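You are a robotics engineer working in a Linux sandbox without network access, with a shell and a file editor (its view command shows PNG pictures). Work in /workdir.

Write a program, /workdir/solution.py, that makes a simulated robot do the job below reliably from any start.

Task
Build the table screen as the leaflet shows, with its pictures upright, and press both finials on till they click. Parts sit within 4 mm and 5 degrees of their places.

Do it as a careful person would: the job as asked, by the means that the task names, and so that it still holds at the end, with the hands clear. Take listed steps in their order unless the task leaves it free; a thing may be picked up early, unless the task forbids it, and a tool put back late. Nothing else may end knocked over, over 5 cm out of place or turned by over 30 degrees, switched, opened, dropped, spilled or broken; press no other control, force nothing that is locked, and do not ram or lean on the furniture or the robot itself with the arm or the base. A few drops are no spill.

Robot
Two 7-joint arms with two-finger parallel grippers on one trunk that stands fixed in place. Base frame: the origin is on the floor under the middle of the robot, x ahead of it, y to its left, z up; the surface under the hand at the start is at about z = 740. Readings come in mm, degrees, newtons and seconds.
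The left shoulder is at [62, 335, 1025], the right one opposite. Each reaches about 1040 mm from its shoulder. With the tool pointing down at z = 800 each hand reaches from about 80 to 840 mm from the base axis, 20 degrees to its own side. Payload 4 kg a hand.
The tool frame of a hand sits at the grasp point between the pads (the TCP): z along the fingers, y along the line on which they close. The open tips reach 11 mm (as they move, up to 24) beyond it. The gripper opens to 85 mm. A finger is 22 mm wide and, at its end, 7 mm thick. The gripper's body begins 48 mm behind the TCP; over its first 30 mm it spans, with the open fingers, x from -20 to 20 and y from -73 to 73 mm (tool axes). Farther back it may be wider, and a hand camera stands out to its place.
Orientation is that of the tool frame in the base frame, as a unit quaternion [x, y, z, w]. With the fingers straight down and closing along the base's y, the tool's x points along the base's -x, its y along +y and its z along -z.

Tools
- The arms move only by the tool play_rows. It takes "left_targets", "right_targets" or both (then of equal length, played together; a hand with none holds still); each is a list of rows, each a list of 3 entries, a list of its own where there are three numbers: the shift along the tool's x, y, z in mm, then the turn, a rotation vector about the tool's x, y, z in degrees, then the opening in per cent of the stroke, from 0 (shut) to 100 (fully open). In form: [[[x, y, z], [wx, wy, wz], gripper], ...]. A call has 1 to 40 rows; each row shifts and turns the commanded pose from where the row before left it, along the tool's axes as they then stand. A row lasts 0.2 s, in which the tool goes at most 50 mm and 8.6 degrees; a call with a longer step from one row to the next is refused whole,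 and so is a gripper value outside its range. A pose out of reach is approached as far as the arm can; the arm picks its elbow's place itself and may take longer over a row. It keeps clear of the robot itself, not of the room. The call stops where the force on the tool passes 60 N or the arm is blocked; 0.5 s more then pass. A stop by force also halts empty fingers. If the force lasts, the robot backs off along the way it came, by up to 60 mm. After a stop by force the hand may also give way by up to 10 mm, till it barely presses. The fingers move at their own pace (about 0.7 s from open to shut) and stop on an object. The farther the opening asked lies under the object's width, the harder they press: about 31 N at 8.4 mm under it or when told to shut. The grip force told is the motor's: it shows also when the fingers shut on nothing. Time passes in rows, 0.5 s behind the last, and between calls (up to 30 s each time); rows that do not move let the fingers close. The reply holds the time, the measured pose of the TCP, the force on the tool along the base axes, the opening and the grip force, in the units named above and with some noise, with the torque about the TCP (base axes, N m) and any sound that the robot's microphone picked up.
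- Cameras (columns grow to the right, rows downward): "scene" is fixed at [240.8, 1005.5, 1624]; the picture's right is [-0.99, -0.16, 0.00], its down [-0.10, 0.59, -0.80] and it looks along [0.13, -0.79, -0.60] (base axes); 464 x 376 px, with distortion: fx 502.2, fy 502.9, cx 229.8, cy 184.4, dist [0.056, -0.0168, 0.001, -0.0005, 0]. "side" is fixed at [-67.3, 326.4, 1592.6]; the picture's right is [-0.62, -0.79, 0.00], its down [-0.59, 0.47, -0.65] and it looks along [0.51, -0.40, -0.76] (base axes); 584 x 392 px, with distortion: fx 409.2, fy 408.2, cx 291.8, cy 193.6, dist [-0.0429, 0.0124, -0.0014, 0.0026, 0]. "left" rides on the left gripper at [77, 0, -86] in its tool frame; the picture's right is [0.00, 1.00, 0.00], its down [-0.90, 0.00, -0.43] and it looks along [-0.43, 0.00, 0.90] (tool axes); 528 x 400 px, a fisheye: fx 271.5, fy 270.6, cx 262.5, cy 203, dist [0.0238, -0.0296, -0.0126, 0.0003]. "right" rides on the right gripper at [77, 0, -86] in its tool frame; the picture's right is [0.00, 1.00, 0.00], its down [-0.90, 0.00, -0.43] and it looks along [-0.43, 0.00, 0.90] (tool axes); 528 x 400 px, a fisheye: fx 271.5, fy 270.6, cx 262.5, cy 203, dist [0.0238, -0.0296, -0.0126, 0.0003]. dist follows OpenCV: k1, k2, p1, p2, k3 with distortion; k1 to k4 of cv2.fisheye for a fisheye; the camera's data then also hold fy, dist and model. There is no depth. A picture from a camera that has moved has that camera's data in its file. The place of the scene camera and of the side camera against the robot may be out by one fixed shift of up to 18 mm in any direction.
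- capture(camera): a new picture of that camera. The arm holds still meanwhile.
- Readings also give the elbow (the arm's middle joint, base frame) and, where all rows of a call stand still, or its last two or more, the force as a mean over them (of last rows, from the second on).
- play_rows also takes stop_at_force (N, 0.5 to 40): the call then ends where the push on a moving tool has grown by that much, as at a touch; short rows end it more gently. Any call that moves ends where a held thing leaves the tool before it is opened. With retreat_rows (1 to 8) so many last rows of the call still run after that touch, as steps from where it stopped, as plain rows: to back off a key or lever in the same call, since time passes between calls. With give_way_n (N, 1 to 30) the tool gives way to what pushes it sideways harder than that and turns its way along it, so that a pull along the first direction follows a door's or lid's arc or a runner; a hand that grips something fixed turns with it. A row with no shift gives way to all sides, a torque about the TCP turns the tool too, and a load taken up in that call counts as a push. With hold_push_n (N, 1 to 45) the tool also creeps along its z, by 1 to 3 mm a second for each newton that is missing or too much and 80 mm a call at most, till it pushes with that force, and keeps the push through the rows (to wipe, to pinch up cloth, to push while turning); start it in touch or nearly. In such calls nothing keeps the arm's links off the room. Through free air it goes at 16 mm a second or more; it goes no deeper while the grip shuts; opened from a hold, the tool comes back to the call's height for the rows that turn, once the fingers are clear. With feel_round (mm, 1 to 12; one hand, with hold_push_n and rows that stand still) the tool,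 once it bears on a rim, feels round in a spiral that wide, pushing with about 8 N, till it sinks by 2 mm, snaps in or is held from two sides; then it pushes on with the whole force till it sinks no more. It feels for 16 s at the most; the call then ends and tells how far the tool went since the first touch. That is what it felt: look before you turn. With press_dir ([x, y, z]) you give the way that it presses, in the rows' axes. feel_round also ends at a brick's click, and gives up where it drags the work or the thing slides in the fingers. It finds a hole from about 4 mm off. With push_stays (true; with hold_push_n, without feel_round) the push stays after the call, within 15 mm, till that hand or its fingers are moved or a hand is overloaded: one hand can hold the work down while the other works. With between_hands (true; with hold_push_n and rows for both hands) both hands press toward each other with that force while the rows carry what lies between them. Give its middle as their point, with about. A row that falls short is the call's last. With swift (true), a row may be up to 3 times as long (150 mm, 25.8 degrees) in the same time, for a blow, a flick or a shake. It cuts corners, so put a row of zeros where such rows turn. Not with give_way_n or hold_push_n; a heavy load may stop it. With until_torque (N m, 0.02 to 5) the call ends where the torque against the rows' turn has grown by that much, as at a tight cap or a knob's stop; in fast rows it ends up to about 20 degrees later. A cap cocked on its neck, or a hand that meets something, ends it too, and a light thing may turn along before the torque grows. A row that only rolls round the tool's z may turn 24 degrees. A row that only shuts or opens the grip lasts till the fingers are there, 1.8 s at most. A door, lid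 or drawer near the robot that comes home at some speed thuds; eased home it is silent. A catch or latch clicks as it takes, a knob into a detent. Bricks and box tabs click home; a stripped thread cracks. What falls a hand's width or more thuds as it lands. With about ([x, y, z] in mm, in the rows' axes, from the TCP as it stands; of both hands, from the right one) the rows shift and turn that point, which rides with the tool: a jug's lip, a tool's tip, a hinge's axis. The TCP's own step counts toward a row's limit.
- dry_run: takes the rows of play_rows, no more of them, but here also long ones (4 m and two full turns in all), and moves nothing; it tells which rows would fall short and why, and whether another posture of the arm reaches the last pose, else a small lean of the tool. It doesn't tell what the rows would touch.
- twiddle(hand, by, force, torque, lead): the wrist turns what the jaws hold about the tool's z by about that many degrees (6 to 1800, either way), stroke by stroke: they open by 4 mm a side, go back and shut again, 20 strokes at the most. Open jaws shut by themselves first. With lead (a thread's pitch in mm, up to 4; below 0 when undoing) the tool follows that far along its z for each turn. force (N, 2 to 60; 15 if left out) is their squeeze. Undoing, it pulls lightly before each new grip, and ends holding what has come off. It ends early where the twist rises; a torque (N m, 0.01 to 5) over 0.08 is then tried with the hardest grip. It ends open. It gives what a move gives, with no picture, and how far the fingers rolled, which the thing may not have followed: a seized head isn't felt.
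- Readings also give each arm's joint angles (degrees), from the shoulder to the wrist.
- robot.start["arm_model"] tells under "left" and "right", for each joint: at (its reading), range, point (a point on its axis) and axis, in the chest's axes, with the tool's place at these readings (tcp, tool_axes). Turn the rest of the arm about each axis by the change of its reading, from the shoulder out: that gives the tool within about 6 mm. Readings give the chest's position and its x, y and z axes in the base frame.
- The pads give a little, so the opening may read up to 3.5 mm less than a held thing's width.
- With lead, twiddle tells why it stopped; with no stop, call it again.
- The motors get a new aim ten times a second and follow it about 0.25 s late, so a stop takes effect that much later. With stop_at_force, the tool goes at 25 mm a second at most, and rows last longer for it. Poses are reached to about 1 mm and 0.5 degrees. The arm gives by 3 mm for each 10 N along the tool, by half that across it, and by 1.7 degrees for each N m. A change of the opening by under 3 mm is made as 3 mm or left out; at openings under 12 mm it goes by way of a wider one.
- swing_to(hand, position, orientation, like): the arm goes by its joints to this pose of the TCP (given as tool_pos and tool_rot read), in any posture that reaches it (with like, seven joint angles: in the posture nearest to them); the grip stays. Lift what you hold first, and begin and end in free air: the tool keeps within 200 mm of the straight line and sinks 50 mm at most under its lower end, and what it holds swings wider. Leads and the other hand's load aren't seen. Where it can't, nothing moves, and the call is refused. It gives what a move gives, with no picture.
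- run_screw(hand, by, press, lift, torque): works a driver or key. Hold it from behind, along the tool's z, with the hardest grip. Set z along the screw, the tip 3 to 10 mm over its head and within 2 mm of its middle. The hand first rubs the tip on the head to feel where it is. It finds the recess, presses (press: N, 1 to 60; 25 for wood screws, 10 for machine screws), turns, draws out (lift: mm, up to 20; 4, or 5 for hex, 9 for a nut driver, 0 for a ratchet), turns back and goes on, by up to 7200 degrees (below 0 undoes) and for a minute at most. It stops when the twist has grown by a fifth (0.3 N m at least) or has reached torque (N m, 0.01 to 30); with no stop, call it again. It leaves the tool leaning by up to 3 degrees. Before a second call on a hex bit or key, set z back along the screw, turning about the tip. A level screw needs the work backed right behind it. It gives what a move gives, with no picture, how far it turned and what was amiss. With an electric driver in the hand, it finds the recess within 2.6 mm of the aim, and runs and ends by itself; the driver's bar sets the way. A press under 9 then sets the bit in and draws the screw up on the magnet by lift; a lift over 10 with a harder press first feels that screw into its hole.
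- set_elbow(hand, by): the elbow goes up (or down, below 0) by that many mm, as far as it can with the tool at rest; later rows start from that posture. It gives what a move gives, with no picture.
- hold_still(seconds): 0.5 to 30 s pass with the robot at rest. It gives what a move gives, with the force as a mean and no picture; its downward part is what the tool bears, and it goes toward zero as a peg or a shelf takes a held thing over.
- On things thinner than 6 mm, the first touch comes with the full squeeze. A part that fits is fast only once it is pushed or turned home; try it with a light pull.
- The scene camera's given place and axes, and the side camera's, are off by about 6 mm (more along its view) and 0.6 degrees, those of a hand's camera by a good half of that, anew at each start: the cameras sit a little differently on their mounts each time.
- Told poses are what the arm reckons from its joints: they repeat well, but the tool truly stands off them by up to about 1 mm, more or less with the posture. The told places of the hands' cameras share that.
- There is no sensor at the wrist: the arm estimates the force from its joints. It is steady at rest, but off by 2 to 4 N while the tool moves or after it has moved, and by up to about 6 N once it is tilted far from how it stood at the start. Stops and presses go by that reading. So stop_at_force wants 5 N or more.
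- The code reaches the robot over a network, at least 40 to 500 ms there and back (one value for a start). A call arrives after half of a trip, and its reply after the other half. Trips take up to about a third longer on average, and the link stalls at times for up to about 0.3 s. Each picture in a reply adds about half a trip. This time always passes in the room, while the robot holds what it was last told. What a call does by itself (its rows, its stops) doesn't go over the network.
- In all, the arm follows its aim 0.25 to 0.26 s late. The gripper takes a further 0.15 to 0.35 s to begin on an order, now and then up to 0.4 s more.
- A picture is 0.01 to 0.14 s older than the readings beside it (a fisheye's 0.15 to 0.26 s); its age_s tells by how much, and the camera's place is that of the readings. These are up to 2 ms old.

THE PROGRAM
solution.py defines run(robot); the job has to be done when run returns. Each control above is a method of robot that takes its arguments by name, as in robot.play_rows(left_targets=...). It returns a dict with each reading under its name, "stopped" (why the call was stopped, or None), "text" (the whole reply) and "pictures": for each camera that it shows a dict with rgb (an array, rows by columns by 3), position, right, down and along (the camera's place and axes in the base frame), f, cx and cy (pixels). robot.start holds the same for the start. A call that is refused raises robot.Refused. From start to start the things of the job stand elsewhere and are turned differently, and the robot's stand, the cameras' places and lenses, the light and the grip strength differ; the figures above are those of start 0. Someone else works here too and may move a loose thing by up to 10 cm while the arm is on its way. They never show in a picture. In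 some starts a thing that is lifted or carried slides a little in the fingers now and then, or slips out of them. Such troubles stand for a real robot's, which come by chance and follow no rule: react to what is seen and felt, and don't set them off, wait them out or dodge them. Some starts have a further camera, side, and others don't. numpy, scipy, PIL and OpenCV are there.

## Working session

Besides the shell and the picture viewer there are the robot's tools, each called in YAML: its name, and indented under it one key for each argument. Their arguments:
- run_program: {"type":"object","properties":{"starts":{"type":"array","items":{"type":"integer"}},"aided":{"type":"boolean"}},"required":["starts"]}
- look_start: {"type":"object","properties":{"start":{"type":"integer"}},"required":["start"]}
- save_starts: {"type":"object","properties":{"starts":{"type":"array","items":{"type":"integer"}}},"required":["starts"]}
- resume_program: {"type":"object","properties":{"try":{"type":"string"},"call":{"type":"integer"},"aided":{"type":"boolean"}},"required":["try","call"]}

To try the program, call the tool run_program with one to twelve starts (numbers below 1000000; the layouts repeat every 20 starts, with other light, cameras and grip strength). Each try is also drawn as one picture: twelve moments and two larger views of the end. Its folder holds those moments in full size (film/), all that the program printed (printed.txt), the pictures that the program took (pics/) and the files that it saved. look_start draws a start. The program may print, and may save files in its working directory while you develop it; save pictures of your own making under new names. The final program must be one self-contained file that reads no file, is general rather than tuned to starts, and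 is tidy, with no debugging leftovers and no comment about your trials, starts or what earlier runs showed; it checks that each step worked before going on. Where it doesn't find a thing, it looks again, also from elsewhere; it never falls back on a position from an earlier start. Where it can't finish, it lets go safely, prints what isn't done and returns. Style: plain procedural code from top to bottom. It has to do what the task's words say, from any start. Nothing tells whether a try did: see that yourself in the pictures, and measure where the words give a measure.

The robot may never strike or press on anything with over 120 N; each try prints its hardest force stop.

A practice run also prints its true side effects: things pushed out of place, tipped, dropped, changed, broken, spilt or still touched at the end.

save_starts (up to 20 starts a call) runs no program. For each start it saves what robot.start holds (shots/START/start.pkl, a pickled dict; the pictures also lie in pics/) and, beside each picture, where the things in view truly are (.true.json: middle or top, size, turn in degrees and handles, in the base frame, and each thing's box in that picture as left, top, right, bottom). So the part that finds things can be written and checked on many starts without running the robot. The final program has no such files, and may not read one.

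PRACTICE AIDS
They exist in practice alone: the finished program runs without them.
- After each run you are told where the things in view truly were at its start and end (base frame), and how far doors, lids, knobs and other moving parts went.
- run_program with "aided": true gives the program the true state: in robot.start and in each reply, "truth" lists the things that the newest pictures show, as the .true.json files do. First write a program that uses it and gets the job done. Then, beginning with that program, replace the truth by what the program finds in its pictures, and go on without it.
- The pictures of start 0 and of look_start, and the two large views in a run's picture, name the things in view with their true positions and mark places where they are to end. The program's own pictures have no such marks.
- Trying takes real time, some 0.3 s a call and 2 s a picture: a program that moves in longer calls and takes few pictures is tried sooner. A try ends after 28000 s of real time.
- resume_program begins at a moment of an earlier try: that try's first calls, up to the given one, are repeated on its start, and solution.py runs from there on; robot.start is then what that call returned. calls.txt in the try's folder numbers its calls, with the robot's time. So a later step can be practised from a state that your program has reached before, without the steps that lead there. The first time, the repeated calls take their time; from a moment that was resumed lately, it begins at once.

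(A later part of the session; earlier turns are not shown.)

```bash
cd /workdir; cat src/f_building.py
```

```text
# ---------------------------------------------------------------- putting parts in

# The heights over its seat at which each part is first lined up, and at which it meets its counterpart.
ARRIVAL = {"brace": 52, "post": 115, "narrow panel": 197, "middle rail": 157, "plum panel": 143, "top rail": 60, "finial": 42}
MOUTH = {"brace": 13.7, "post": 19.7, "narrow panel": 160, "middle rail": 120, "plum panel": 106, "top rail": 22.5, "finial": 10.5}
# The hand cannot follow these two all the way between the posts; they slide the rest down their grooves.
SLIDES_DOWN = {"narrow panel": 50, "middle rail": 35}
# How far a part may be from its supposed pose between the pads, and in its seat.
IN_THE_FINGERS = np.array([3, 0.2, 3, 0.3, 5, 0.2])
IN_ITS_SEAT = np.array([0.3, 0.3, 0.2, 0.2, 0.2, 0.2])
BETWEEN_CAMERAS = np.array([2, 2, 2, 0.15, 0.15, 0.15])
PADS = shift(z=14)


def lowest_lift(kind, pose, width, others):
    """How near to its seat the hand can bring a part without touching anything, or None if not near enough."""
    def free(lift):
        return all(clearance(hand_at(shift(z=lift) @ pose, opening), others) > (4 if kind in SLIDES_DOWN else 2.5)
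                   for opening in (width + 12, width))

    lowest = SLIDES_DOWN.get(kind, 0)
    if not all(free(lowest + more) for more in (0, 10, 20)):
        return None
    for step in (8, 2):
        while lowest >= step and free(lowest - step):
            lowest -= step
    return lowest


def way_to_seat(hand, item, seat, grasp):
    """Of the seat's like poses, the one in which this hand best puts the part in; the drop that is left
    and how awkward it all is. None if the hand cannot do it."""
    kind, others, base, ways = item["kind"], things_about(item), the_base()["pose"], []
    seats = [] if grasp["rough"] else [seat @ same for same in ALIKE.get(kind, [turn()])]
    for way in sorted(seats, key=lambda one: (base @ one @ grasp["pose"])[:3, 2] @ [-0.5, SIDE[hand], 0]):
        pose = base @ way @ grasp["pose"]
        if len(ways) == 3 or pose[2, 2] > 0.3 or clearance(hand_at(way_in(pose)[-1], grasp["width"] + 12), others) < 3:
            continue
        drop, failures = lowest_lift(kind, pose, grasp["width"], others), count_near(pose, failed_seatings[hand])
        if drop is not None and failures < 3:
            effort = strain(hand, [shift(z=ARRIVAL[kind]) @ pose, *way_in(shift(z=drop) @ pose)[::4]], others)
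            if effort < np.inf:
                ways.append((way, drop, effort + drop / 4 + 3 * failures))
    return min(ways, key=lambda way: way[2], default=None)


def takeovers(giver, item, seat, hold):
    """The grasps in which the other hand could take a part from this hold and then seat it."""
    def apart(first, second):
        return distance_between(first, second, 3) > 2.5

    giving = hand_at(hold["pose"], hold["width"] + 12)
    for grasp in [] if hold["rough"] else grasps(item["kind"]):
        taking = hand_at(grasp["pose"], grasp["width"] + 12)
        if (apart(hand_at(hold["pose"], hold["width"]), hand_at(grasp["pose"], grasp["width"]))
                and all(apart(giving, dict(taking, pose=pose)) for pose in way_in(grasp["pose"]))
                and all(apart(taking, dict(giving, pose=pose)) for pose in way_in(hold["pose"])[1:])
                and way_to_seat(OTHER[giver], item, seat, grasp)):
            yield grasp


def ways_to_take(item, holds):
    return [(grasp["cost"] + extra, hand, grasp) for extra, hand in zip((0, 4), hands_for(item)) for grasp in holds]


def direct_grasp(item, seat):
    """The best (hand, grasp, opening) for taking a part and seating it without a change of hold, or None."""
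    best, least = None, np.inf
    for cost, hand, grasp in ways_to_take(item, grasps(item["kind"])):
        room = cost < least and room_to_take(hand, item, grasp)
        way = room and cost + room[1] < least and way_to_seat(hand, item, seat, grasp)
        if way and cost + room[1] + way[2] < least:
            best, least = (hand, grasp, room[0]), cost + room[1] + way[2]
    return best


def open_grasps(item, holds):
    """Some (hand, grasp, opening) with which a part can be taken, the best first."""
    rooms = ((cost, hand, grasp, room_to_take(hand, item, grasp)) for cost, hand, grasp in ways_to_take(item, holds))
    found = islice((one for one in rooms if one[3]), 40)
    return [(hand, grasp, room[0]) for _, hand, grasp, room in sorted(found, key=lambda one: one[0] + 3 * one[3][1])]


def choose_grasp(item, seat):
    """A direct grasp; else one from which the other hand can take over; else any that is good for moving the part."""
    choice = direct_grasp(item, seat)
    if choice:
        return choice
    choices = open_grasps(item, grasps(item["kind"]))
    for hand, grasp, opening in choices[:8]:
        if next(takeovers(hand, item, seat, grasp), None):
            return hand, grasp, opening
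    choices = [one for one in choices if grasp_pose(item, one[1])[2, 2] < -0.98] or open_grasps(item, pinches(item))
    if not choices:
        raise Trouble(f"there is no way to take the {item['kind']}")
    return choices[0]


def watching_poses(hand, point, across):
    """Poses from which this hand's camera sees a point, best from along a level line through it."""
    poses = []
    for swerve in range(0, 360, 20):
        for elevation, cost in ((28, 0), (42, 1), (14, 1.5), (55, 3)):
            towards_eye = carry(turn(z=heading(across) + swerve) @ turn(y=-elevation), X)
            for distance in (200, 250, 310):
                for roll in (0, 90, -90, 180):
                    camera = frame(point + distance * towards_eye, -towards_eye, UP) @ turn(z=roll) @ turn(x=-6)
                    pose = camera @ arms[hand]["fingers"]
                    away = np.linalg.norm(wrist_at(pose) - arms[hand]["points"][1] - [250, 0, 0])
                    poses.append((cost + 5 * np.sin(np.radians(swerve)) ** 2 + distance / 40 + abs(roll) / 180
                                  + max(0, away - 250) / 60, pose))
    return [pose for _, pose in sorted(poses, key=lambda pair: pair[0])]


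def watch(robot, hand, item, point, coming):
    """Brings the free hand to where it sees the held part meet its counterpart, clear of the poses to come."""
    holder, others = OTHER[hand], obstacles(hand)
    others += [hand_at(pose, arms[holder]["width"] + 12) for pose in coming]
    points = carry(item["pose"], item["shape"]["points"][::3])
    points = points[np.argsort(np.linalg.norm(points - point, axis=1))[:len(points) * 2 // 3]]
    points = np.vstack([points, points - [0, 0, 30]])
    blockers = [one for one in things_about(item) if one["kind"] != "base"] + [hand_at(where(holder), arms[holder]["width"])]
    arms[hand]["offset"] = None
    if arms[hand]["opening"] < 85:
        set_opening(robot, hand, 85.0)
    for most_hidden, most_strain in ((0.25, 3), (0.25, 9), (0.5, 9)):
        tried = 0
        for pose in watching_poses(hand, point, where(holder)[:3, 1]):
            if tried == 6 or SIDE[hand] * (wrist_at(pose) - wrist_at(where(holder)))[1] < 40:
                continue
            eye = (pose @ inverse(arms[hand]["fingers"]))[:3, 3]
            hidden = cast(eye, unit(points - eye), blockers)[0] < np.linalg.norm(points - eye, axis=1) - 12
            if hidden.mean() < most_hidden and clearance_along(hand, [pose], others) > 20 and strain(
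                    hand, [pose], others) < most_strain:
                if travel(robot, hand, pose):
                    return
                tried += 1
        park(robot, hand)
    raise Trouble(f"the {hand} hand finds no place to watch from")


def fit_frame(views, rounds, loose=(), between=BETWEEN_CAMERAS):
    """Fits the base with its parts and the second camera, and with them some (part, pivot, spread) that have play."""
    whole = [the_base()] + seated()
    freedoms = [([item], pivot, spread) for item, pivot, spread in loose]
    freedoms += [(whole, the_base()["pose"], [2, 2, 0.5, 0.08, 0.08, 1]), (views[1:], None, between)]
    items = whole + [item for item, _, _ in loose if not among(item, whole)]
    return fit(views, items, scene + [view["gripper"] for view in views], freedoms, rounds)


def look_at_frame(robot, hand):
    """Both hands' views, with the base and its parts found in them as this hand's camera sees the world.

    As long as the watching hand stays where it is, so does the small offset between the two cameras."""
    views, watcher = look(robot, hand, OTHER[hand]), arms[OTHER[hand]]
    for _ in range(3):
        supposed, told = the_base()["pose"], views[1]["pose"]
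        set_base(supposed)
        if watcher["offset"] is None:
            shares = fit_frame(views, ((9, 6, 4), (3, 2)))
        else:
            views[1]["pose"] = told @ watcher["offset"]
            shares = fit_frame(views, ((4, 3), (2, 2)), between=BETWEEN_CAMERAS / 4)
        if max(shares[0], np.mean(sorted(shares)[-3:])) > (0.38 if watcher["offset"] is None else 0.5):
            if watcher["offset"] is None:
                watcher["offset"] = inverse(told) @ views[1]["pose"]
            return views
        set_base(supposed)
        views = [corrected(view) for view in views]
        if watcher["offset"] is None and not find_base(views, around(the_base(), 260)):
            break
        watcher["offset"] = None
    raise Trouble("the base is not where it was")


def between_pads(hand, pose):
    """The pose nearest to this one that a part can take by sliding and turning between the pads."""
    pads, first = where(hand) @ PADS, inverse(PADS) @ arms[hand]["first grip"]
    return pads @ nudge(step_between(pads, pose @ inverse(first)) * [1, 0, 1, 0, 1, 0]) @ first


def measure_in_hand(robot, hand, item):
    """Learns where the frame is and how the part sits in the fingers. Tells whether that is much as supposed."""
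    views, arm = look_at_frame(robot, hand), arms[hand]
    pads, supposed = where(hand) @ PADS, between_pads(hand, where(hand) @ arm["grip"])
    slides = [(0, down, 0) for down in (0, 7, 14, 21, 28, -7)]
    wider = list(product((0, 5, -5), (0, 7, 14, 21, 28, -7, -14, -21, -28), (0,))) + list(
        product((0,), (0, 7, 14, 21), (10, -10, 22, -22)))
    for changes in (slides, wider):
        guesses = [pads @ shift(x, 0, z) @ turn(y=angle) @ inverse(pads) @ supposed for x, z, angle in changes]
        share = best_of(views, item, guesses, (pads, IN_THE_FINGERS))
        if share > 0.58:
            break
    if share < 0.3:
        item["pose"] = supposed
        raise Trouble(f"the {item['kind']} cannot be made out in the hand")
    item["pose"] = between_pads(hand, item["pose"])
    fit_frame(views, ((3, 2, 2),), [(item, pads, IN_THE_FINGERS)] + [(part, None, IN_ITS_SEAT) for part in seated()],
              BETWEEN_CAMERAS / 4)
    arm["grip"] = inverse(where(hand)) @ item["pose"]
    distance, angle = gap(inverse(supposed) @ pads, inverse(item["pose"]) @ pads)
    return distance < 7 and angle < 10


def over_seat(seat, lift):
    """The pose of a part so high over its seat. What goes between or onto the posts follows their lean."""
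    base, posts = the_base()["pose"], [part for part in seated() if part["kind"] == "post"]
    if len(posts) < 2:
        return shift(z=lift) @ base @ seat
    level = min(seat[2, 3] + lift - 33, 180) * UP
    due = np.array([carry(post["seat"], level) for post in posts])
    lean = np.array([carry(inverse(base) @ post["pose"], level) for post in posts]) - due
    slope = (lean[1] - lean[0]) / (due[1, 0] - due[0, 0])
    x, y, _ = lean.mean(0) + slope * seat[0, 3] + seat[:3, 3]
    return base @ shift(x, y, lift) @ turn(z=np.degrees(slope[1])) @ shift(-seat[0, 3]) @ seat


def tool_over(hand, seat, lift, aside=np.eye(4)):
    return over_seat(seat, lift) @ aside @ inverse(arms[hand]["grip"])


def misfit(item, pose):
    """How far the part's foot is from that of a pose, across and upward, and by what angle it is turned."""
    offset = item["pose"][:3, 3] - pose[:3, 3]
    angle = np.degrees(np.arccos(min(1.0, item["pose"][2, 2]))) if item["kind"] == "finial" else gap(item["pose"], pose)[1]
    return np.linalg.norm(offset[:2]), offset[2], angle


def half_length(item):
    return 80 if item["shape"]["half"][0] > 50 else 8


def slant(item):
    """How far the ends of the part's foot are above and below its middle."""
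    return half_length(item) * abs(item["pose"][2, 0])


def height_left(item, seat):
    """How far the higher end of the part's foot is over its seat."""
    return misfit(item, the_base()["pose"] @ seat)[1] + slant(item)


def line_up(robot, hand, item, seat, lift, aside=np.eye(4)):
    """Holds the part over its seat and corrects the hand till the pictures show it there."""
    for _ in range(4):
        if not measure_in_hand(robot, hand, item):
            raise Trouble(f"the {item['kind']} has slid in the fingers")
        across, up, angle = misfit(item, over_seat(seat, lift))
        if across > 20:
            raise Trouble("the base has been moved")
        go(robot, hand, tool_over(hand, seat, lift, aside), 4, stop_at_force=10)
        if across < 3 and abs(up) < 4 and angle < (5 if item["kind"] == "finial" else 2):
            return
    raise Trouble(f"the {item['kind']} does not line up")


def enter(robot, hand, item, seat):
    """Lowers the part a little way into its counterpart. Where it meets the rim, it tries again beside, in a spiral."""
    kind, mouth = item["kind"], MOUTH[item["kind"]]
    for attempt in range(16):
        radius = 0.6 * np.sqrt(max(0, attempt - 1))
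        twist = min(1.5, np.degrees(radius / half_length(item))) * np.sin(1.7 * attempt)
        aside = shift(*carry(turn(z=137.5 * attempt), radius * X)) @ turn(z=twist)
        line_up(robot, hand, item, seat, mouth + 6, aside)
        move(robot, hand, tool_over(hand, seat, mouth - 6, aside), 1.5, stop_at_force=7)
        if height_left(item, seat) < mouth - 3:
            measure_in_hand(robot, hand, item)
            if height_left(item, seat) < mouth - 3:
                return
        lower_end = misfit(item, over_seat(seat, 0))[1] - slant(item)
        go(robot, hand, shift(z=max(8, mouth + 6 - lower_end)) @ aimed(hand), 3)
    raise Trouble(f"the {kind} does not find its way in")


def slide_home(robot, hand, item, seat, drop):
    for force, beyond in ((8, 1.5), (14, 6), (20, 11)):
        move(robot, hand, tool_over(hand, seat, drop or -beyond), 2, stop_at_force=force)
        if height_left(item, seat) < drop + 2.5:
            return
        measure_in_hand(robot, hand, item)


def press_till_click(robot, hand, seat):
    """The arm gives under load, so the hand is sent further and further beyond the seat."""
    for beyond in range(7, 40, 5):
        move(robot, hand, tool_over(hand, seat, -beyond), 1, stop_at_force=20)
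        if clicked():
            return
        if arms[hand]["force"][2] > 36:
            break
    raise Trouble("the finial does not click")


def check_seat(robot, hand, item, seat):
    item["pose"] = the_base()["pose"] @ seat
    if not sits_in(look_at_frame(robot, hand), item, seat):
        raise Trouble(f"the {item['kind']} does not sit in its place")


def seat_part(robot, hand, item, seat, drop):
    """Takes the held part to its seat, puts it in, lets go and looks whether it sits."""
    kind, seated_pose = item["kind"], the_base()["pose"] @ seat @ inverse(arms[hand]["grip"])
    lifts = [ARRIVAL[kind], 69, MOUTH[kind] + 6] if kind == "post" else [ARRIVAL[kind], MOUTH[kind] + 6]
    watched = over_seat(seat, MOUTH[kind] + (55 if kind == "post" else 10))[:3, 3]
    coming = way_in(tool_over(hand, seat, drop))[::4]
    failed_seatings[hand].append(seated_pose)
    reach(robot, hand, tool_over(hand, seat, ARRIVAL[kind]), coming)
    watch(robot, OTHER[hand], item, watched, coming)
    sounds.clear()
    try:
        for lift, lower in zip(lifts, lifts[1:]):
            line_up(robot, hand, item, seat, lift)
            go(robot, hand, tool_over(hand, seat, lower), 3, stop_at_force=8)
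        enter(robot, hand, item, seat)
        if kind == "finial":
            press_till_click(robot, hand, seat)
        else:
            slide_home(robot, hand, item, seat, drop)
    except Trouble:
        stop_pressing(robot, hand)
        if arms[hand]["held"] and height_left(item, seat) < ARRIVAL[kind]:
            move(robot, hand, shift(z=ARRIVAL[kind] - height_left(item, seat)) @ aimed(hand), 3, stop_at_force=10)
        raise
    failed_seatings[hand].pop()
    let_go(robot, hand, rise=12)
    check_seat(robot, hand, item, seat)


def meeting_poses(giver, item, grasp):
    """Poses of a held part at which both hands can hold it, leaning in from their own sides."""
    taker, hold, others = OTHER[giver], inverse(arms[giver]["grip"]), things_about(item)
    own, new = hold[:3, 2], grasp["pose"][:3, 2]
    between = frame((hold[:3, 3] + grasp["pose"][:3, 3]) / 2, own + new + 0.01 * hold[:3, 0], own - new)
    for z, y, x, yaw, lean in product((860, 950, 1060), (0, 130, -130, 250, -250), (520, 440, 600), (0, 30, -30), (0, 25)):
        pose = shift(x, y, z) @ turn(z=yaw) @ turn(y=-lean) @ frame((0, 0, 0), -Z, Y if giver == "right" else -Y) @ inverse(between)
        giving, taking = ([pose @ one @ shift(z=-back) for back in (0, 1.6 * STAND_OFF)] for one in (hold, grasp["pose"]))
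        if clearance(dict(item, pose=pose), others) < 30 or min(clearance(hand_at(one, 50), others) for one in giving + taking) < 30:
            continue
        joints = next(postures(giver, giving, others), None)
        if joints is not None and strain(giver, giving, others) + strain(taker, taking[::-1], others + limbs(giver, joints)) < 5:
            yield pose


def hand_over(robot, giver, item, seat):
    """Passes the part to the other hand in a grasp that is good for seating it. Tells whether there was one."""
    taker = OTHER[giver]
    for grasp in islice(takeovers(giver, item, seat, present_grasp(giver)), 6):
        pose = next(meeting_poses(giver, item, grasp), None)
        if pose is None:
            continue
        giving = way_in(pose @ inverse(arms[giver]["grip"]))[::4]
        reach(robot, giver, giving[0], giving[1:])
        set_opening(robot, taker, grasp["width"] + 12)
        taking = item["pose"] @ grasp["pose"]
        if not travel(robot, taker, taking @ shift(z=-1.6 * STAND_OFF), [taking]):
            park(robot, taker)
            if not travel(robot, taker, taking @ shift(z=-1.6 * STAND_OFF), [taking]):
                raise Trouble(f"the {taker} hand cannot get at the {item['kind']}")
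        for back in (STAND_OFF, STAND_OFF - 20):
            go(robot, taker, item["pose"] @ grasp["pose"] @ shift(z=-back), 10, stop_at_force=10)
            views = look(robot, taker, giver)
            if fit(views, [item], scene + [view["gripper"] for view in views], [
                    ([item], where(giver) @ PADS, [3, 1.2, 3, 3, 5, 3]), (views[1:], None, BETWEEN_CAMERAS)])[0] < 0.3:
                raise Trouble(f"the {item['kind']} cannot be made out in the hand")
            arms[giver]["grip"] = inverse(where(giver)) @ item["pose"]
        close_on(robot, taker, item, grasp, item["pose"] @ grasp["pose"])
        let_go(robot, giver)
        go(robot, giver, aimed(giver) @ shift(z=-50), 15)
        return True
    return False


def fit_part(robot, kind, seat):
    """Gets a part of this kind into a hand that can seat it, and seats it."""
    for _ in range(5):
        if holder():
            hand = holder()
            item, grasp = arms[hand]["held"], present_grasp(hand)
        else:
            loose = [item for item in of_kind(kind) if "seat" not in item]
            if not loose:
                raise Trouble(f"no {kind} is to be seen")
            in_the_way = [item for item in loose if clearance(item, [the_base()] + seated()) < 10]
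            item = next((item for item in in_the_way or loose if direct_grasp(item, seat)), (in_the_way or loose)[0])
            hand, grasp = pick_up(robot, item, lambda: choose_grasp(item, seat))
        way = way_to_seat(hand, item, seat, grasp)
        if way:
            seat_part(robot, hand, item, *way[:2])
            return
        if grasp["rough"] or not hand_over(robot, hand, item, seat):
            lay_down(robot, hand, lambda: direct_grasp(item, seat))
    raise Trouble(f"no hand can bring the {kind} to its seat")


def build(robot):
    """Works through the leaflet; after a mishap it looks afresh and goes on from what it sees."""
    mishaps, must_look = 0, True
    while len(seated()) < len(SEATS) and mishaps < 10:
        done = len(seated())
        try:
            if must_look:
                survey(robot, (0, 0, 25, -25)[mishaps % 4])
            else:
                fit_part(robot, *SEATS[done])
            mishaps, must_look = mishaps * (len(seated()) == done), False
        except (Trouble, robot.Refused) as trouble:
            print(f"Trying again: {trouble}")
            mishaps += 1
            must_look = must_look or holder() is None or mishaps % 3 == 0


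def finish(robot):
    """Leaves both hands empty and clear of the work."""
    for hand in HANDS:
        try:
            if arms[hand]["held"]:
                lay_down(robot, hand, lambda: True)
            park(robot, hand)
        except (Trouble, robot.Refused) as trouble:
            print(f"While clearing away: {trouble}")


def run(robot):
    set_up_arms(robot.start)
    views = [make_view(robot.start["pictures"][hand], hand, where(hand), arms[hand]["width"]) for hand in HANDS]
    for view in views:
        learn_table_looks(view)
    scene[:] = [thing("table", shift(z=TABLE)), thing("mast", shift(z=TABLE)), find_wall(views[1])]
    build(robot)
    finish(robot)
    missing = [kind for kind, _ in SEATS[len(seated()):]]
    print(f"Not done: {', '.join(missing)}" if missing else "The screen is built.")
```

```bash
cd /workdir; python3 - <<'E'
exec(open('/workdir/tools/ed.py').read())
sub(E,''', "rough": True, "info": (round(lean), round(roll), round(depth, 1), round(room, 1), round(skew, 2), round(lever))}''',''', "rough": True}''')
E
cp -r src /tmp/src_027; cat src/[a-z]_*.py > solution.py; python3 -m py_compile solution.py; cat tools/drop.py; cat tools/rec.py; cat runs/027_start141/notes.txt | tail -80
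```

```text
# ---- practice only: lets parts fall on purpose
import random as _rnd
_DROP = {'brace': 0.3, 'post': 0.4, 'narrow panel': 0.6, 'middle rail': 0.5, 'plum panel': 0.45, 'top rail': 0.5, 'finial': 0.35}
_plan = {}
def _planned():
    n = len(seated())
    if n not in _plan:
        g = _rnd.Random(repr((_R.start['left_tool_pos'], _R.start['right_tool_pos'], float(np.asarray(_R.start['pictures']['left']['rgb']).sum()), n)))
        _plan[n] = g.choice(['lift', 'lift', 0, 0, 0.3, 0.5, 0.7, 1]) if g.random() < _DROP[SEATS[n][0]] else None
    return _plan[n]
def _let_fall(robot, hand):
    _say('DROP', arms[hand]['held']['kind'], _planned(), where(hand)[:3, 3].round()); print('DROP', arms[hand]['held']['kind'], _planned())
    _plan[len(seated())] = None
    robot.play_rows(**{hand + '_targets': [[[0, 0, 0], [0, 0, 0], (arms[hand]['width'] + 8) / 0.85]]})
    robot.hold_still(seconds=0.6)
    set_opening(robot, hand, 0)
_swing0, _pick0 = swing, pick_up
def swing(robot, hand, first, second, goal):
    if arms[hand]['held'] and len(seated()) < len(SEATS) and _planned() not in (None, 'lift'):
        f = _planned(); j = first + f * (second - first)
        if f: _swing0(robot, hand, first, j, forward(hand, j)[0])
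        _let_fall(robot, hand)
    _swing0(robot, hand, first, second, goal)
def pick_up(robot, item, choose):
    hand, grasp = _pick0(robot, item, choose)
    if _planned() == 'lift': go(robot, hand, shift(z=-18) @ aimed(hand), 5); _let_fall(robot, hand)
    return hand, grasp


# ---- practice only: record every reply
import pickle as _pk, time as _tm, traceback as _tb, zlib as _zl, base64 as _b64, copy as _cp
_run = run
_NAME = {'base':'screen base','brace':'carved brace','post':'grooved post','plum panel':'plum blossom panel','finial':'brass finial','leaflet':'screen leaflet'}
class _Rec:
    def __init__(s, r): s._r = r; s.start = r.start; s.Refused = r.Refused; s.log = [('start', {}, r.start)]; s.snaps = []; s.truth = []; s.t = 0; s.share = 0
    def __getattr__(s, n):
        def f(**k):
            try: o = getattr(s._r, n)(**k)
            except s.Refused as e: s.log.append((n, k, ('refused', str(e)))); _say('REFUSED', n, e); raise
            s.log.append((n, k, o)); s.t = o.get('time_s', s.t)
            if n != 'capture' and o.get('truth'): s.now = o['truth']
            if n == 'capture': s.truth = (o.get('truth') or []) + (s.truth if s.log[-2][0] == 'capture' else [])
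            heard = [l for l in o['text'].split('\n') if not l.startswith(('time_s', 'left', 'right', 'chest')) and l.strip()] if n != 'capture' else []
            if o.get('stopped') or heard: _say('stop:', o.get('stopped'), heard, [o.get(h + '_ft_force') for h in HANDS])
            return o
        return f
def _say(*a):
    with open('notes.txt', 'a') as f: print(f'[{len(_R.log) - 1} t{_R.t:.0f}]', *a, file=f)
def _show(tag, hand, *names):
    o = _R.log[-1][2]
    print(tag, round(_R.t), np.round(arms[hand]['pose'][:3, 3], 1), arms[hand]['force'], (o.get('stopped') or '')[:17], [l[:90] for l in o['text'].split('\n') if not l.startswith(('time_s', 'left', 'right', 'chest', 'stopped')) and l.strip()] or '', end=' ')
    for n in names:
        c = [t for t in _R.now if t['name'] == _NAME.get(n, n)]
        if c:
            t = min(c, key=lambda t: np.linalg.norm((arms[hand]['pose'][:3, 3] - t['centre']) * [1, 1, .2])); print('|', n[:4], *[int(v) for v in t['centre']], 'y', int(t['yaw']), 't', t['tilt'], 'foot', int(t['foot_top_z'][0] - 773), end=' ')
    print()
def _state():
    sc = [{k: v for k, v in i.items() if k != 'shape'} for i in scene]
    ar = {h: dict(a, held=next((n for n, i in enumerate(scene) if i is a['held']), None)) for h, a in arms.items()}
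    return _cp.deepcopy((sc, ar))
def _restore(st):
    scene[:] = [dict(i, shape=SHAPES[i['kind']]) for i in st[0]]
    for h, a in st[1].items(): arms[h] = dict(a, lag=0.0, held=None if a['held'] is None else scene[a['held']])
def _err(it):
    c = [t for t in _R.truth if t['name'] == _NAME.get(it['kind'], it['kind'])]
    if not c: return ''
    p = middle_of(it); t = min(c, key=lambda t: np.linalg.norm(p - t['centre']))
    ax = it['pose'][:3, 2] if it['kind'] == 'finial' else it['pose'][:3, 0]
    per = 180 if it['kind'] in ALIKE and it['kind'] != 'finial' else 360
    off = 90 if it['kind'] in ('leaflet', 'post board', 'panel board', 'brace') else 0
    return f"E{np.round(p - t['centre'], 1)} y{(heading(ax) - t['yaw'] - off + per / 2) % per - per / 2:.1f} t{np.degrees(np.arccos(min(1, it['pose'][2, 2]))):.1f}/{t['tilt']}"
def _wrap(name, after=None):
    f = globals().get(name)
    if f is None: return
    def g(robot, *a, **k):
        idx = lambda x: ('item', next((n for n, i in enumerate(scene) if i is x), None)) if isinstance(x, dict) and 'shape' in x else None if callable(x) else x
        _R.snaps.append((name, len(_R.log) - 1, [idx(x) for x in a], _state()))
        old = [x['pose'] if isinstance(x, dict) and 'shape' in x else None for x in a]
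        try: r = f(robot, *a, **k)
        except Trouble as e: _say(name, 'TROUBLE', e); raise
        try:
            if after: after(r, old, *a)
        except Exception as e: _say('REC ERROR', name, repr(e))
        return r
    globals()[name] = g
def _after_item(tag):
    def after(r, old, hand, item, *a):
        _say(tag, hand[0], item['kind'], np.round(np.array(r if r is not None else 0, float), 2), round(_R.share, 2), 'd', np.round(step_between(old[1] @ shift(*item['shape']['middle']), item['pose'] @ shift(*item['shape']['middle'])), 1), _err(item), ('| base ' + _err(the_base()) + ''.join(' p' + str(np.round(carry(inverse(the_base()['pose']) @ p['pose'], 175 * UP) - carry(p['seat'], 175 * UP), 1)[:2]) for p in seated() if p['kind'] == 'post')) if tag in ('meas', 'seat') else '')
    return after
_wrap('measure_in_hand', _after_item('meas')); _wrap('check_seat', _after_item('seat')); _wrap('look_around', lambda r, old, item: _after_item('around')(0, [0] + old, '-', item)); _wrap('look_closely', _after_item('close')); _wrap('fit_part'); _wrap('hand_over', lambda r, *a: _say('HAND OVER', r)); _wrap('lay_down', lambda *a: _say('LAID DOWN')); _wrap('seat_part'); _wrap('close_on', lambda r, o, h, i, g, *a: _say('grip', h[0], i['kind'], arms[h]['width'], 'cost', g['cost']))
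_bo, _bm = best_of, best_match
def best_of(*a): _R.share = _bo(*a); return _R.share
def best_match(*a):
    r = _bm(*a); _R.share = r['share'] if r else 0; return r
_wrap('survey', lambda *a: _say('survey', [(i['kind'][:8], round(i.get('share', 0), 2)) for i in scene[3:]]))
def run(robot):
    global _R
    np.set_printoptions(precision=2, suppress=True, linewidth=250, legacy='1.25')
    r = _R = _Rec(robot); t = _tm.time()
    try:
        if '_RESUME' in globals():
            _restore(_pk.loads(_b64.b64decode(_RESUME))); take_readings(r.start)
            for _a in arms.values(): _a['aim'] = _a['pose']
            globals().get('experiment', build)(r)
        else: _run(r)
    except Exception: _tb.print_exc(limit=-3)
    finally:
        for e in r.log:
            if isinstance(e[2], dict) and e[0] != 'start':
                for p in e[2].get('pictures', {}).values(): p['rgb'] = None
        _pk.dump(r.log, open('log.pkl', 'wb')); _pk.dump(r.snaps, open('snaps.pkl', 'wb')); print('real', round(_tm.time() - t), 'cpu', round(_tm.process_time()), 'sim', r.t)
[1526 t2349] meas r top rail 1.0 0.73 d [ 0.4  0.   1.2  0.   2.  -0. ] E[-2.5 -0.2  0.3] y-0.0 t2.8/3 | base E[-0.  -1.4  0.5] y0.1 t0.2/0 p[-1.1 -0.1] p[-0.3  0.1]
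[1530 t2353] meas r top rail 1.0 0.69 d [ 1.2 -0.  -0.5  0.   0.  -0.1] E[-1.9 -1.3 -0. ] y-0.0 t2.5/3 | base E[ 0.2 -1.7  0.2] y0.1 t0.2/0 p[-1.5  0. ] p[-0.2 -0. ]
[1534 t2356] meas r top rail 1.0 0.68 d [-0.8  0.1  0.5  0.1 -0.1  0.1] E[-2.3 -0.3  0.8] y0.0 t0.3/1 | base E[ 0.1 -1.5  0.2] y0.1 t0.2/0 p[-1.3 -0.1] p[-0.2 -0. ]
[1539 t2363] meas r top rail 1.0 0.73 d [ 0.8  0.2  1.2 -0.   2.5 -0.1] E[-2.1 -0.1  0.9] y-0.1 t3.1/4 | base E[ 0.1 -1.4  0.4] y0.1 t0.2/0 p[-1.1  0. ] p[-0.3  0.1]
[1543 t2367] meas r top rail 1.0 0.74 d [ 0.8 -0.2 -0.5 -0.1 -0.  -0.1] E[-1.1 -0.8  0.2] y-0.2 t2.7/3 | base E[ 0.2 -1.5  0.2] y0.1 t0.2/0 p[-1.4  0.1] p[-0.2 -0.1]
[1547 t2370] meas r top rail 1.0 0.72 d [-0.9  0.2  0.3 -0.  -0.1  0. ] E[-1.6 -1.   1. ] y-0.1 t0.1/1 | base E[-0.1 -1.6  0.4] y0.2 t0.2/0 p[-1.5  0.2] p[-0.2 -0.1]
[1552 t2375] meas r top rail 1.0 0.72 d [ 1.2  0.   1.2  0.   2.4 -0. ] E[-1.7 -0.9  1.2] y-0.2 t3.1/4 | base E[ 0.2 -1.6  0.4] y0.2 t0.1/0 p[-0.9  0.3] p[-0.2  0. ]
[1556 t2379] meas r top rail 1.0 0.72 d [ 0.6  0.1 -0.4  0.1  0.  -0.2] E[-0.9 -1.2  0.3] y-0.2 t2.7/3 | base E[ 0.3 -1.5  0.3] y0.1 t0.1/0 p[-1.1  0.5] p[-0.2  0. ]
[1560 t2382] meas r top rail 1.0 0.7 d [ 0.4 -0.1 -0.2 -0.1  0.1  0.1] E[-0.4 -0.8  0.5] y0.3 t0.4/1 | base E[ 0.5 -1.6  0.4] y0.2 t0.1/0 p[-1.1  0.6] p[-0.2 -0. ]
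[1562 t2386] stop: stopped in row 8 (right hand): the force on the tool changed by as much as was asked; the commanded pose now lies on the row's line, as far along as the tool got ["stopped in row 8 (right hand): the force on the tool changed by as much as was asked; the commanded pose now lies on the row's line, as far along as the tool got"] [[1.6, 0.1, 2.0], [3.6, 2.1, 0.0]]
[1565 t2387] meas r top rail 1.0 0.72 d [-1.  -0.   2.  -0.2  1.5  0.1] E[-1.  -0.8  0.4] y0.4 t2.2/3 | base E[ 0.7 -1.8  0.5] y0.2 t0.1/0 p[-0.7  0.5] p[-0.2  0.1]
[1569 t2391] meas r top rail 1.0 0.71 d [ 0.1 -0.5 -0.2 -0.1  0.  -0. ] E[-1.2 -1.2  1. ] y0.4 t2.2/3 | base E[-0.  -1.7  0.5] y0.2 t0.2/0 p[-1.3  0.2] p[-0.3  0. ]
[1573 t2394] meas r top rail 1.0 0.73 d [ 0.6  0.3 -0.1  0.1  0.1 -0. ] E[-1.3 -1.3  0.7] y0.1 t0.4/1 | base E[ 0.  -1.4  0.5] y0.2 t0.2/0 p[-1.5  0.3] p[-0.3 -0.1]
[1575 t2398] stop: stopped in row 7 (right hand): the force on the tool changed by as much as was asked; the commanded pose now lies on the row's line, as far along as the tool got ["stopped in row 7 (right hand): the force on the tool changed by as much as was asked; the commanded pose now lies on the row's line, as far along as the tool got"] [[1.6, 0.2, 2.1], [4.4, 2.2, -1.1]]
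[1579 t2400] meas r top rail 1.0 0.71 d [ 0.5  0.2 -0.9  0.  -0.5  0. ] E[-1.1 -0.6  0.2] y0.1 t0.4/0 | base E[ 0.4 -1.5  0.4] y0.2 t0.2/0 p[-1.6  0.4] p[-0.4  0.1]
[1584 t2406] meas r top rail 1.0 0.73 d [-0.6 -0.1  1.8  0.   2.2 -0. ] E[-1.9 -0.3  0.9] y-0.3 t2.6/3 | base E[-0.  -1.6  0.4] y0.2 t0.2/0 p[-1.2  0. ] p[-0.3  0.1]
[1588 t2409] meas r top rail 1.0 0.75 d [ 0.1 -0.1 -0.6 -0.  -0.1 -0. ] E[-1.6 -0.4  0.6] y-0.3 t2.2/3 | base E[-0.  -1.4  0.4] y0.2 t0.2/0 p[-1.4  0. ] p[-0.4  0. ]
[1592 t2412] meas r top rail 1.0 0.72 d [ 0.2 -0.2  0.1  0.1  0.1 -0. ] E[-1.7 -0.2  0.4] y-0.4 t0.3/1 | base E[-0.1 -1.4  0.3] y0.2 t0.2/0 p[-1.5  0.1] p[-0.3 -0.1]
[1594 t2416] stop: stopped in row 7 (right hand): the force on the tool changed by as much as was asked; the commanded pose now lies on the row's line, as far along as the tool got ["stopped in row 7 (right hand): the force on the tool changed by as much as was asked; the commanded pose now lies on the row's line, as far along as the tool got"] [[1.7, 0.1, 2.0], [3.2, 2.3, 1.6]]
[1598 t2418] meas r top rail 1.0 0.7 d [-0.1 -0.  -0.4  0.  -0.4  0.1] E[-2.  -0.5  0.1] y-0.4 t0.2/1 | base E[-0.3 -1.4  0.3] y0.1 t0.3/0 p[-1.8 -0.2] p[-0.4  0. ]
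[1600 t2423] stop: stopped in row 9 (right hand): the force on the tool changed by as much as was asked; the commanded pose now lies on the row's line, as far along as the tool got ["stopped in row 9 (right hand): the force on the tool changed by as much as was asked; the commanded pose now lies on the row's line, as far along as the tool got"] [[1.7, 0.1, 2.1], [2.2, 2.5, 0.8]]
[1604 t2425] meas r top rail 1.0 0.7 d [ 0.5  0.   0.9 -0.1 -0.4  0. ] E[-0.9 -1.5  1. ] y-0.3 t0.5/1 | base E[ 0.2 -1.4  0.5] y0.2 t0.2/0 p[-1.7 -0.2] p[-0.4 -0. ]
[1606 t2429] stop: stopped in row 7 (right hand): the force on the tool changed by as much as was asked; the commanded pose now lies on the row's line, as far along as the tool got ["stopped in row 7 (right hand): the force on the tool changed by as much as was asked; the commanded pose now lies on the row's line, as far along as the tool got"] [[1.7, 0.1, 2.1], [2.7, 1.2, 0.2]]
[1610 t2431] meas r top rail 1.0 0.7 d [ 0.7  0.1 -0.5 -0.1 -0.2 -0.1] E[-0.2 -1.4  0.2] y0.1 t0.2/1 | base E[ 0.6 -1.8  0.3] y0.2 t0.2/0 p[-2.  0.] p[-0.4 -0.1]
[1612 t2435] stop: stopped in row 7 (right hand): the force on the tool changed by as much as was asked; the commanded pose now lies on the row's line, as far along as the tool got ["stopped in row 7 (right hand): the force on the tool changed by as much as was asked; the commanded pose now lies on the row's line, as far along as the tool got"] [[1.8, 0.2, 2.1], [1.6, 2.6, 0.9]]
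[1616 t2437] meas r top rail 1.0 0.67 d [-0.2  0.  -0.2 -0.  -0.2  0. ] E[-0.3 -1.5  0.1] y-0.4 t0.1/1 | base E[ 0.7 -1.5  0.4] y0.2 t0.2/0 p[-2.1 -0.1] p[-0.5  0.1]
[1618 t2441] stop: stopped in row 7 (right hand): the force on the tool changed by as much as was asked; the commanded pose now lies on the row's line, as far along as the tool got ["stopped in row 7 (right hand): the force on the tool changed by as much as was asked; the commanded pose now lies on the row's line, as far along as the tool got"] [[1.7, 0.1, 2.1], [1.7, 3.1, 0.9]]
[1622 t2444] meas r top rail 1.0 0.73 d [-1.5 -0.4 -0.3  0.  -0.4  0. ] E[-1.6 -1.   0.8] y-0.2 t0.1/1 | base E[ 0.3 -1.5  0.5] y0.2 t0.3/0 p[-1.9 -0.4] p[-0.4  0.2]
[1627 t2449] meas r top rail 1.0 0.76 d [ 0.9  0.1  1.  -0.1  2.3  0.1] E[-1.5 -0.9  1.1] y0.3 t3.1/4 | base E[ 0.4 -1.6  0.3] y0.2 t0.2/0 p[-1.3 -0.7] p[-0.1  0.1]
[1631 t2453] meas r top rail 1.0 0.71 d [ 1.5 -0.2 -1.  -0.1  0.1 -0.1] E[-0.4 -1.5  0.6] y0.3 t2.8/3 | base E[ 0.8 -1.8  0.4] y0.2 t0.3/0 p[-1.6 -0.5] p[-0.3 -0.1]
[1635 t2456] meas r top rail 1.0 0.68 d [-0.2  0.3 -0.1  0.  -0.  -0.1] E[-0.8 -1.7  0.3] y-0.3 t0.3/1 | base E[ 0.3 -1.2  0.1] y0.2 t0.3/0 p[-1.7 -0.5] p[-0.4 -0. ]
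[1637 t2460] stop: stopped in row 6 (right hand): the force on the tool changed by as much as was asked; the commanded pose now lies on the row's line, as far along as the tool got ["stopped in row 6 (right hand): the force on the tool changed by as much as was asked; the commanded pose now lies on the row's line, as far along as the tool got"] [[1.7, 0.2, 2.2], [0.8, 1.6, 1.1]]
[1641 t2462] meas r top rail 1.0 0.69 d [-1.9 -0.2  0.3 -0.  -0.4  0.1] E[-2.4 -0.2  0.8] y-0.3 t0.2/1 | base E[-0.2 -1.3  0.4] y0.2 t0.3/0 p[-1.7 -0.3] p[-0.2 -0. ]
[1645 t2465] meas r top rail 1.0 0.67 d [ 1.2  0.2  0.4  0.1  0.2 -0. ] E[-0.8 -1.3  0.4] y-0.1 t0.6/1 | base E[ 0.3 -1.6  0.4] y0.2 t0.2/0 p[-1.8 -0.4] p[-0.3 -0. ]
[1649 t2468] meas r top rail 1.0 0.67 d [-0.4 -0.3 -0.1  0.  -0.1  0. ] E[-1.  -1.5  0.8] y-0.1 t0.5/1 | base E[ 0.1 -1.5  0.4] y0.2 t0.2/0 p[-1.7 -0.3] p[-0.4  0.1]
[1654 t2473] meas r top rail 1.0 0.68 d [-0.4 -0.2  1.3 -0.   2.2 -0.1] E[-1.8 -0.3  0.3] y-0.1 t2.8/3 | base E[ 0.  -1.4  0.4] y0.2 t0.2/0 p[-1.2 -0.2] p[-0.4  0.1]
[1658 t2477] meas r top rail 1.0 0.7 d [ 1.3  0.3 -0.4  0.   0.1  0. ] E[-0.9 -1.3  0.8] y-0.1 t2.5/3 | base E[ 0.5 -1.7  0.4] y0.2 t0.2/0 p[-1.6  0. ] p[-0.2 -0.1]
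[1662 t2480] meas r top rail 1.0 0.7 d [-0.2 -0.1 -0.1 -0.   0.1 -0. ] E[-1.7 -1.1  0.6] y-0.4 t0.2/1 | base E[ 0.2 -1.7  0.6] y0.2 t0.2/0 p[-1.5 -0.2] p[-0.2  0.1]
[1664 t2484] stop: stopped in row 7 (right hand): the force on the tool changed by as much as was asked; the commanded pose now lies on the row's line, as far along as the tool got ["stopped in row 7 (right hand): the force on the tool changed by as much as was asked; the commanded pose now lies on the row's line, as far along as the tool got"] [[1.8, -0.1, 1.9], [2.9, 0.8, -1.1]]
[1668 t2486] meas r top rail 1.0 0.69 d [-1.3 -0.1 -0.7 -0.  -0.4  0. ] E[-1.8 -0.6  0.3] y-0.4 t0.2/0 | base E[-0.3 -1.3  0.4] y0.2 t0.2/0 p[-1.8 -0.1] p[-0.1 -0.1]
[1670 t2490] stop: stopped in row 6 (right hand): the force on the tool changed by as much as was asked; the commanded pose now lies on the row's line, as far along as the tool got ["stopped in row 6 (right hand): the force on the tool changed by as much as was asked; the commanded pose now lies on the row's line, as far along as the tool got"] [[1.7, -0.3, 1.9], [4.2, -0.9, 1.4]]
[1672 t2494] seat_part TROUBLE the top rail does not find its way in
[1672 t2494] fit_part TROUBLE the top rail does not find its way in
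[1687 t2528] survey [('base', 0), ('brace', 0.85), ('brace', 0.82), ('brace', 0.87), ('brace', 0.93), ('post', 0.84), ('post', 0.81), ('narrow p', 0.85), ('middle r', 0.77), ('leaflet', 0.86), ('post boa', 0.88), ('panel bo', 0.72), ('finial', 0.69), ('finial', 0.46), ('plum pan', 0.81), ('top rail', 0.62)]
[1692 t2541] meas r top rail 1.0 0.72 d [ 1.8  0.4 -0.3  0.  -0.2  0.1] E[-0.2 -1.7 -0.1] y0.3 t0.2/0 | base E[-0.5 -1.1  0.2] y0.1 t0.2/0 p[-2.1 -0.3] p[ 0.9 -0.4]
[1697 t2547] meas r top rail 1.0 0.7 d [-0.1 -0.2  0.3  0.  -0.1  0. ] E[-1.2 -1.8  0.3] y0.4 t0.3/1 | base E[-0.7 -1.1  0.1] y0.2 t0.2/0 p[-2.2 -0.3] p[ 0.3 -0.3]
[1699 t2551] stop: stopped in row 8 (right hand): the force on the tool changed by as much as was asked; the commanded pose now lies on the row's line, as far along as the tool got ["stopped in row 8 (right hand): the force on the tool changed by as much as was asked; the commanded pose now lies on the row's line, as far along as the tool got"] [[1.6, 0.2, 2.9], [2.5, 1.5, 1.5]]
[1703 t2553] meas r top rail 1.0 0.7 d [ 0.4 -0.  -0.1 -0.  -0.1  0. ] E[-0.6 -1.8 -0.1] y-0.6 t0.2/0 | base E[-0.3 -1.3  0.2] y0.3 t0.3/0 p[-2.1 -0.7] p[ 0.4 -0.4]
[1705 t2557] stop: stopped in row 6 (right hand): the force on the tool changed by as much as was asked; the commanded pose now lies on the row's line, as far along as the tool got ["stopped in row 6 (right hand): the force on the tool changed by as much as was asked; the commanded pose now lies on the row's line, as far along as the tool got"] [[1.7, 0.2, 2.9], [1.3, 1.6, 0.9]]
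[1709 t2559] meas r top rail 1.0 0.7 d [ 0.   0.2 -0.6 -0.  -0.  -0. ] E[-0.8 -1.9  0.1] y-0.6 t0.2/0 | base E[-0.2 -1.2  0.1] y0.2 t0.3/0 p[-2.6 -0.5] p[ 0.4 -0.3]
[1711 t2563] stop: stopped in row 6 (right hand): the force on the tool changed by as much as was asked; the commanded pose now lies on the row's line, as far along as the tool got ["stopped in row 6 (right hand): the force on the tool changed by as much as was asked; the commanded pose now lies on the row's line, as far along as the tool got"] [[1.3, 0.2, 2.8], [4.5, 0.8, 1.7]]
[1715 t2565] meas r top rail 1.0 0.72 d [-0.4 -0.  -0.6  0.  -0.1 -0. ] E[-0.6 -1.6  0.1] y0.3 t0.3/1 | base E[-0.1 -1.2  0.2] y0.2 t0.3/0 p[-2.6 -0.9] p[ 0.3 -0.4]
[1717 t2569] stop: stopped in row 8 (right hand): the force on the tool changed by as much as was asked; the commanded pose now lies on the row's line, as far along as the tool got ["stopped in row 8 (right hand): the force on the tool changed by as much as was asked; the commanded pose now lies on the row's line, as far along as the tool got"] [[1.2, 0.2, 2.8], [1.8, 1.7, -0.1]]
[1721 t2571] meas r top rail 1.0 0.7 d [ 0.1 -0.5 -0.3 -0.1  0.   0. ] E[-1.  -1.7  0.5] y-0.1 t0.4/1 | base E[-0.2 -1.2  0.2] y0.2 t0.3/0 p[-2.5 -1. ] p[ 0.3 -0.3]
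[1723 t2575] stop: stopped in row 7 (right hand): the force on the tool changed by as much as was asked; the commanded pose now lies on the row's line, as far along as the tool got ["stopped in row 7 (right hand): the force on the tool changed by as much as was asked; the commanded pose now lies on the row's line, as far along as the tool got"] [[1.2, 0.3, 2.9], [2.6, 2.0, 1.8]]
[1727 t2577] meas r top rail 1.0 0.69 d [-0.5 -0.  -0.3  0.  -0.2 -0. ] E[-1.1 -1.3  0.2] y-0.1 t0.2/0 | base E[-0.2 -0.9  0.3] y0.3 t0.3/0 p[-2.3 -0.9] p[ 0.5 -0.3]
[1729 t2581] stop: stopped in row 7 (right hand): the force on the tool changed by as much as was asked; the commanded pose now lies on the row's line, as far along as the tool got ["stopped in row 7 (right hand): the force on the tool changed by as much as was asked; the commanded pose now lies on the row's line, as far along as the tool got"] [[1.1, 0.2, 2.9], [4.0, 2.2, 1.3]]
[1733 t2583] meas r top rail 1.0 0.69 d [ 0.3  0.2 -0.7  0.   0.   0. ] E[-0.3 -1.8  0.1] y0.2 t0.1/1 | base E[ 0.  -1.2  0.1] y0.2 t0.3/0 p[-2.5 -0.9] p[ 0.5 -0.3]
[1735 t2587] stop: stopped in row 7 (right hand): the force on the tool changed by as much as was asked; the commanded pose now lies on the row's line, as far along as the tool got ["stopped in row 7 (right hand): the force on the tool changed by as much as was asked; the commanded pose now lies on the row's line, as far along as the tool got"] [[1.1, 0.3, 2.9], [2.5, 0.7, 0.7]]
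[1739 t2589] meas r top rail 1.0 0.68 d [-0.4 -0.1 -0.4 -0.   0.  -0. ] E[-1.  -0.8  0.3] y-0.2 t0.1/1 | base E[-0.1 -0.8  0.2] y0.3 t0.2/0 p[-2.  -0.9] p[ 0.6 -0.3]
[1741 t2593] stop: stopped in row 7 (right hand): the force on the tool changed by as much as was asked; the commanded pose now lies on the row's line, as far along as the tool got ["stopped in row 7 (right hand): the force on the tool changed by as much as was asked; the commanded pose now lies on the row's line, as far along as the tool got"] [[1.0, 0.4, 3.0], [2.2, 0.8, 1.8]]
[1745 t2595] meas r top rail 1.0 0.7 d [ 0.2 -0.2  0.  -0.   0.   0.1] E[-0.8 -1.2  0.4] y-0.3 t0.5/1 | base E[ 0.1 -1.4  0.2] y0.3 t0.3/0 p[-2.8 -0.9] p[ 0.5 -0.4]
[1747 t2600] stop: stopped in row 8 (right hand): the force on the tool changed by as much as was asked; the commanded pose now lies on the row's line, as far along as the tool got ["stopped in row 8 (right hand): the force on the tool changed by as much as was asked; the commanded pose now lies on the row's line, as far along as the tool got"] [[1.1, 0.5, 2.9], [1.7, -0.1, -0.9]]
[1751 t2602] meas r top rail 1.0 0.71 d [-0.4 -0.1 -0.2  0.  -0.1 -0.1] E[-1.  -1.1  0. ] y0.4 t0.4/1 | base E[-0.2 -1.2  0.2] y0.2 t0.3/0 p[-2.6 -0.7] p[ 0.4 -0.4]
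[1753 t2606] stop: stopped in row 7 (right hand): the force on the tool changed by as much as was asked; the commanded pose now lies on the row's line, as far along as the tool got ["stopped in row 7 (right hand): the force on the tool changed by as much as was asked; the commanded pose now lies on the row's line, as far along as the tool got"] [[1.2, 0.4, 2.9], [3.3, 1.4, 3.5]]
[1757 t2608] meas r top rail 1.0 0.68 d [-0.2 -0.2 -0.7 -0.1 -0.3  0.1] E[-0.2 -1.6  0.2] y-0.1 t0.2/0 | base E[-0.1 -1.2  0.2] y0.2 t0.3/0 p[-2.8 -0.6] p[ 0.4 -0.4]
[1759 t2612] stop: stopped in row 6 (right hand): the force on the tool changed by as much as was asked; the commanded pose now lies on the row's line, as far along as the tool got ["stopped in row 6 (right hand): the force on the tool changed by as much as was asked; the commanded pose now lies on the row's line, as far along as the tool got"] [[1.1, 0.3, 2.9], [0.1, 0.9, 3.4]]
[1763 t2614] meas r top rail 1.0 0.69 d [ 0.3 -0.  -0.3 -0.2  0.1  0.1] E[-0.6 -1.4  0.2] y0.2 t0.1/0 | base E[ 0.2 -1.5  0.3] y0.2 t0.3/0 p[-2.7 -0.7] p[ 0.4 -0.3]
[1765 t2618] stop: stopped in row 8 (right hand): the force on the tool changed by as much as was asked; the commanded pose now lies on the row's line, as far along as the tool got ["stopped in row 8 (right hand): the force on the tool changed by as much as was asked; the commanded pose now lies on the row's line, as far along as the tool got"] [[1.1, 0.4, 3.0], [4.1, 1.0, 1.4]]
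[1769 t2620] meas r top rail 1.0 0.67 d [-0.2 -0.4 -0.4 -0.1 -0.1  0. ] E[-0.8 -2.   0.1] y0.0 t0.2/0 | base E[ 0.2 -1.4  0.3] y0.2 t0.3/0 p[-2.6 -0.7] p[ 0.3 -0.1]
[1771 t2624] stop: stopped in row 7 (right hand): the force on the tool changed by as much as was asked; the commanded pose now lies on the row's line, as far along as the tool got ["stopped in row 7 (right hand): the force on the tool changed by as much as was asked; the commanded pose now lies on the row's line, as far along as the tool got"] [[1.4, 0.4, 2.7], [3.1, 1.4, 0.1]]
[1775 t2627] meas r top rail 1.0 0.7 d [ 0.1  0.4 -0.2  0.  -0.2 -0.1] E[-0.1 -2.   0.4] y-0.2 t0.3/1 | base E[-0.1 -1.2  0.2] y0.2 t0.2/0 p[-2.8 -0.6] p[ 0.6 -0.3]
[1777 t2630] stop: stopped in row 7 (right hand): the force on the tool changed by as much as was asked; the commanded pose now lies on the row's line, as far along as the tool got ["stopped in row 7 (right hand): the force on the tool changed by as much as was asked; the commanded pose now lies on the row's line, as far along as the tool got"] [[1.3, 0.5, 2.7], [2.5, 1.8, 1.9]]
[1781 t2633] meas r top rail 1.0 0.7 d [-0.3  0.1 -0.3 -0.  -0.1 -0. ] E[-0.3 -1.2  0.4] y0.0 t0.1/0 | base E[ 0.1 -1.2  0.1] y0.3 t0.3/0 p[-2.3 -0.7] p[ 0.3 -0.4]
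[1783 t2637] stop: stopped in row 7 (right hand): the force on the tool changed by as much as was asked; the commanded pose now lies on the row's line, as far along as the tool got ["stopped in row 7 (right hand): the force on the tool changed by as much as was asked; the commanded pose now lies on the row's line, as far along as the tool got"] [[1.4, 0.3, 2.7], [1.6, 1.9, 1.1]]
[1787 t2639] meas r top rail 1.0 0.7 d [-0.2 -0.3 -0.4  0.  -0.2 -0.1] E[-0.5 -0.9  0.3] y-0.0 t0.1/0 | base E[-0.4 -1.   0.1] y0.2 t0.3/0 p[-2.3 -1. ] p[ 0.2 -0.3]
[1789 t2643] stop: stopped in row 9 (right hand): the force on the tool changed by as much as was asked; the commanded pose now lies on the row's line, as far along as the tool got ["stopped in row 9 (right hand): the force on the tool changed by as much as was asked; the commanded pose now lies on the row's line, as far along as the tool got"] [[1.3, 0.4, 2.5], [3.6, -0.3, 0.4]]
[1791 t2647] seat_part TROUBLE the top rail does not find its way in
[1791 t2647] fit_part TROUBLE the top rail does not find its way in
[1797 t2664] LAID DOWN
```

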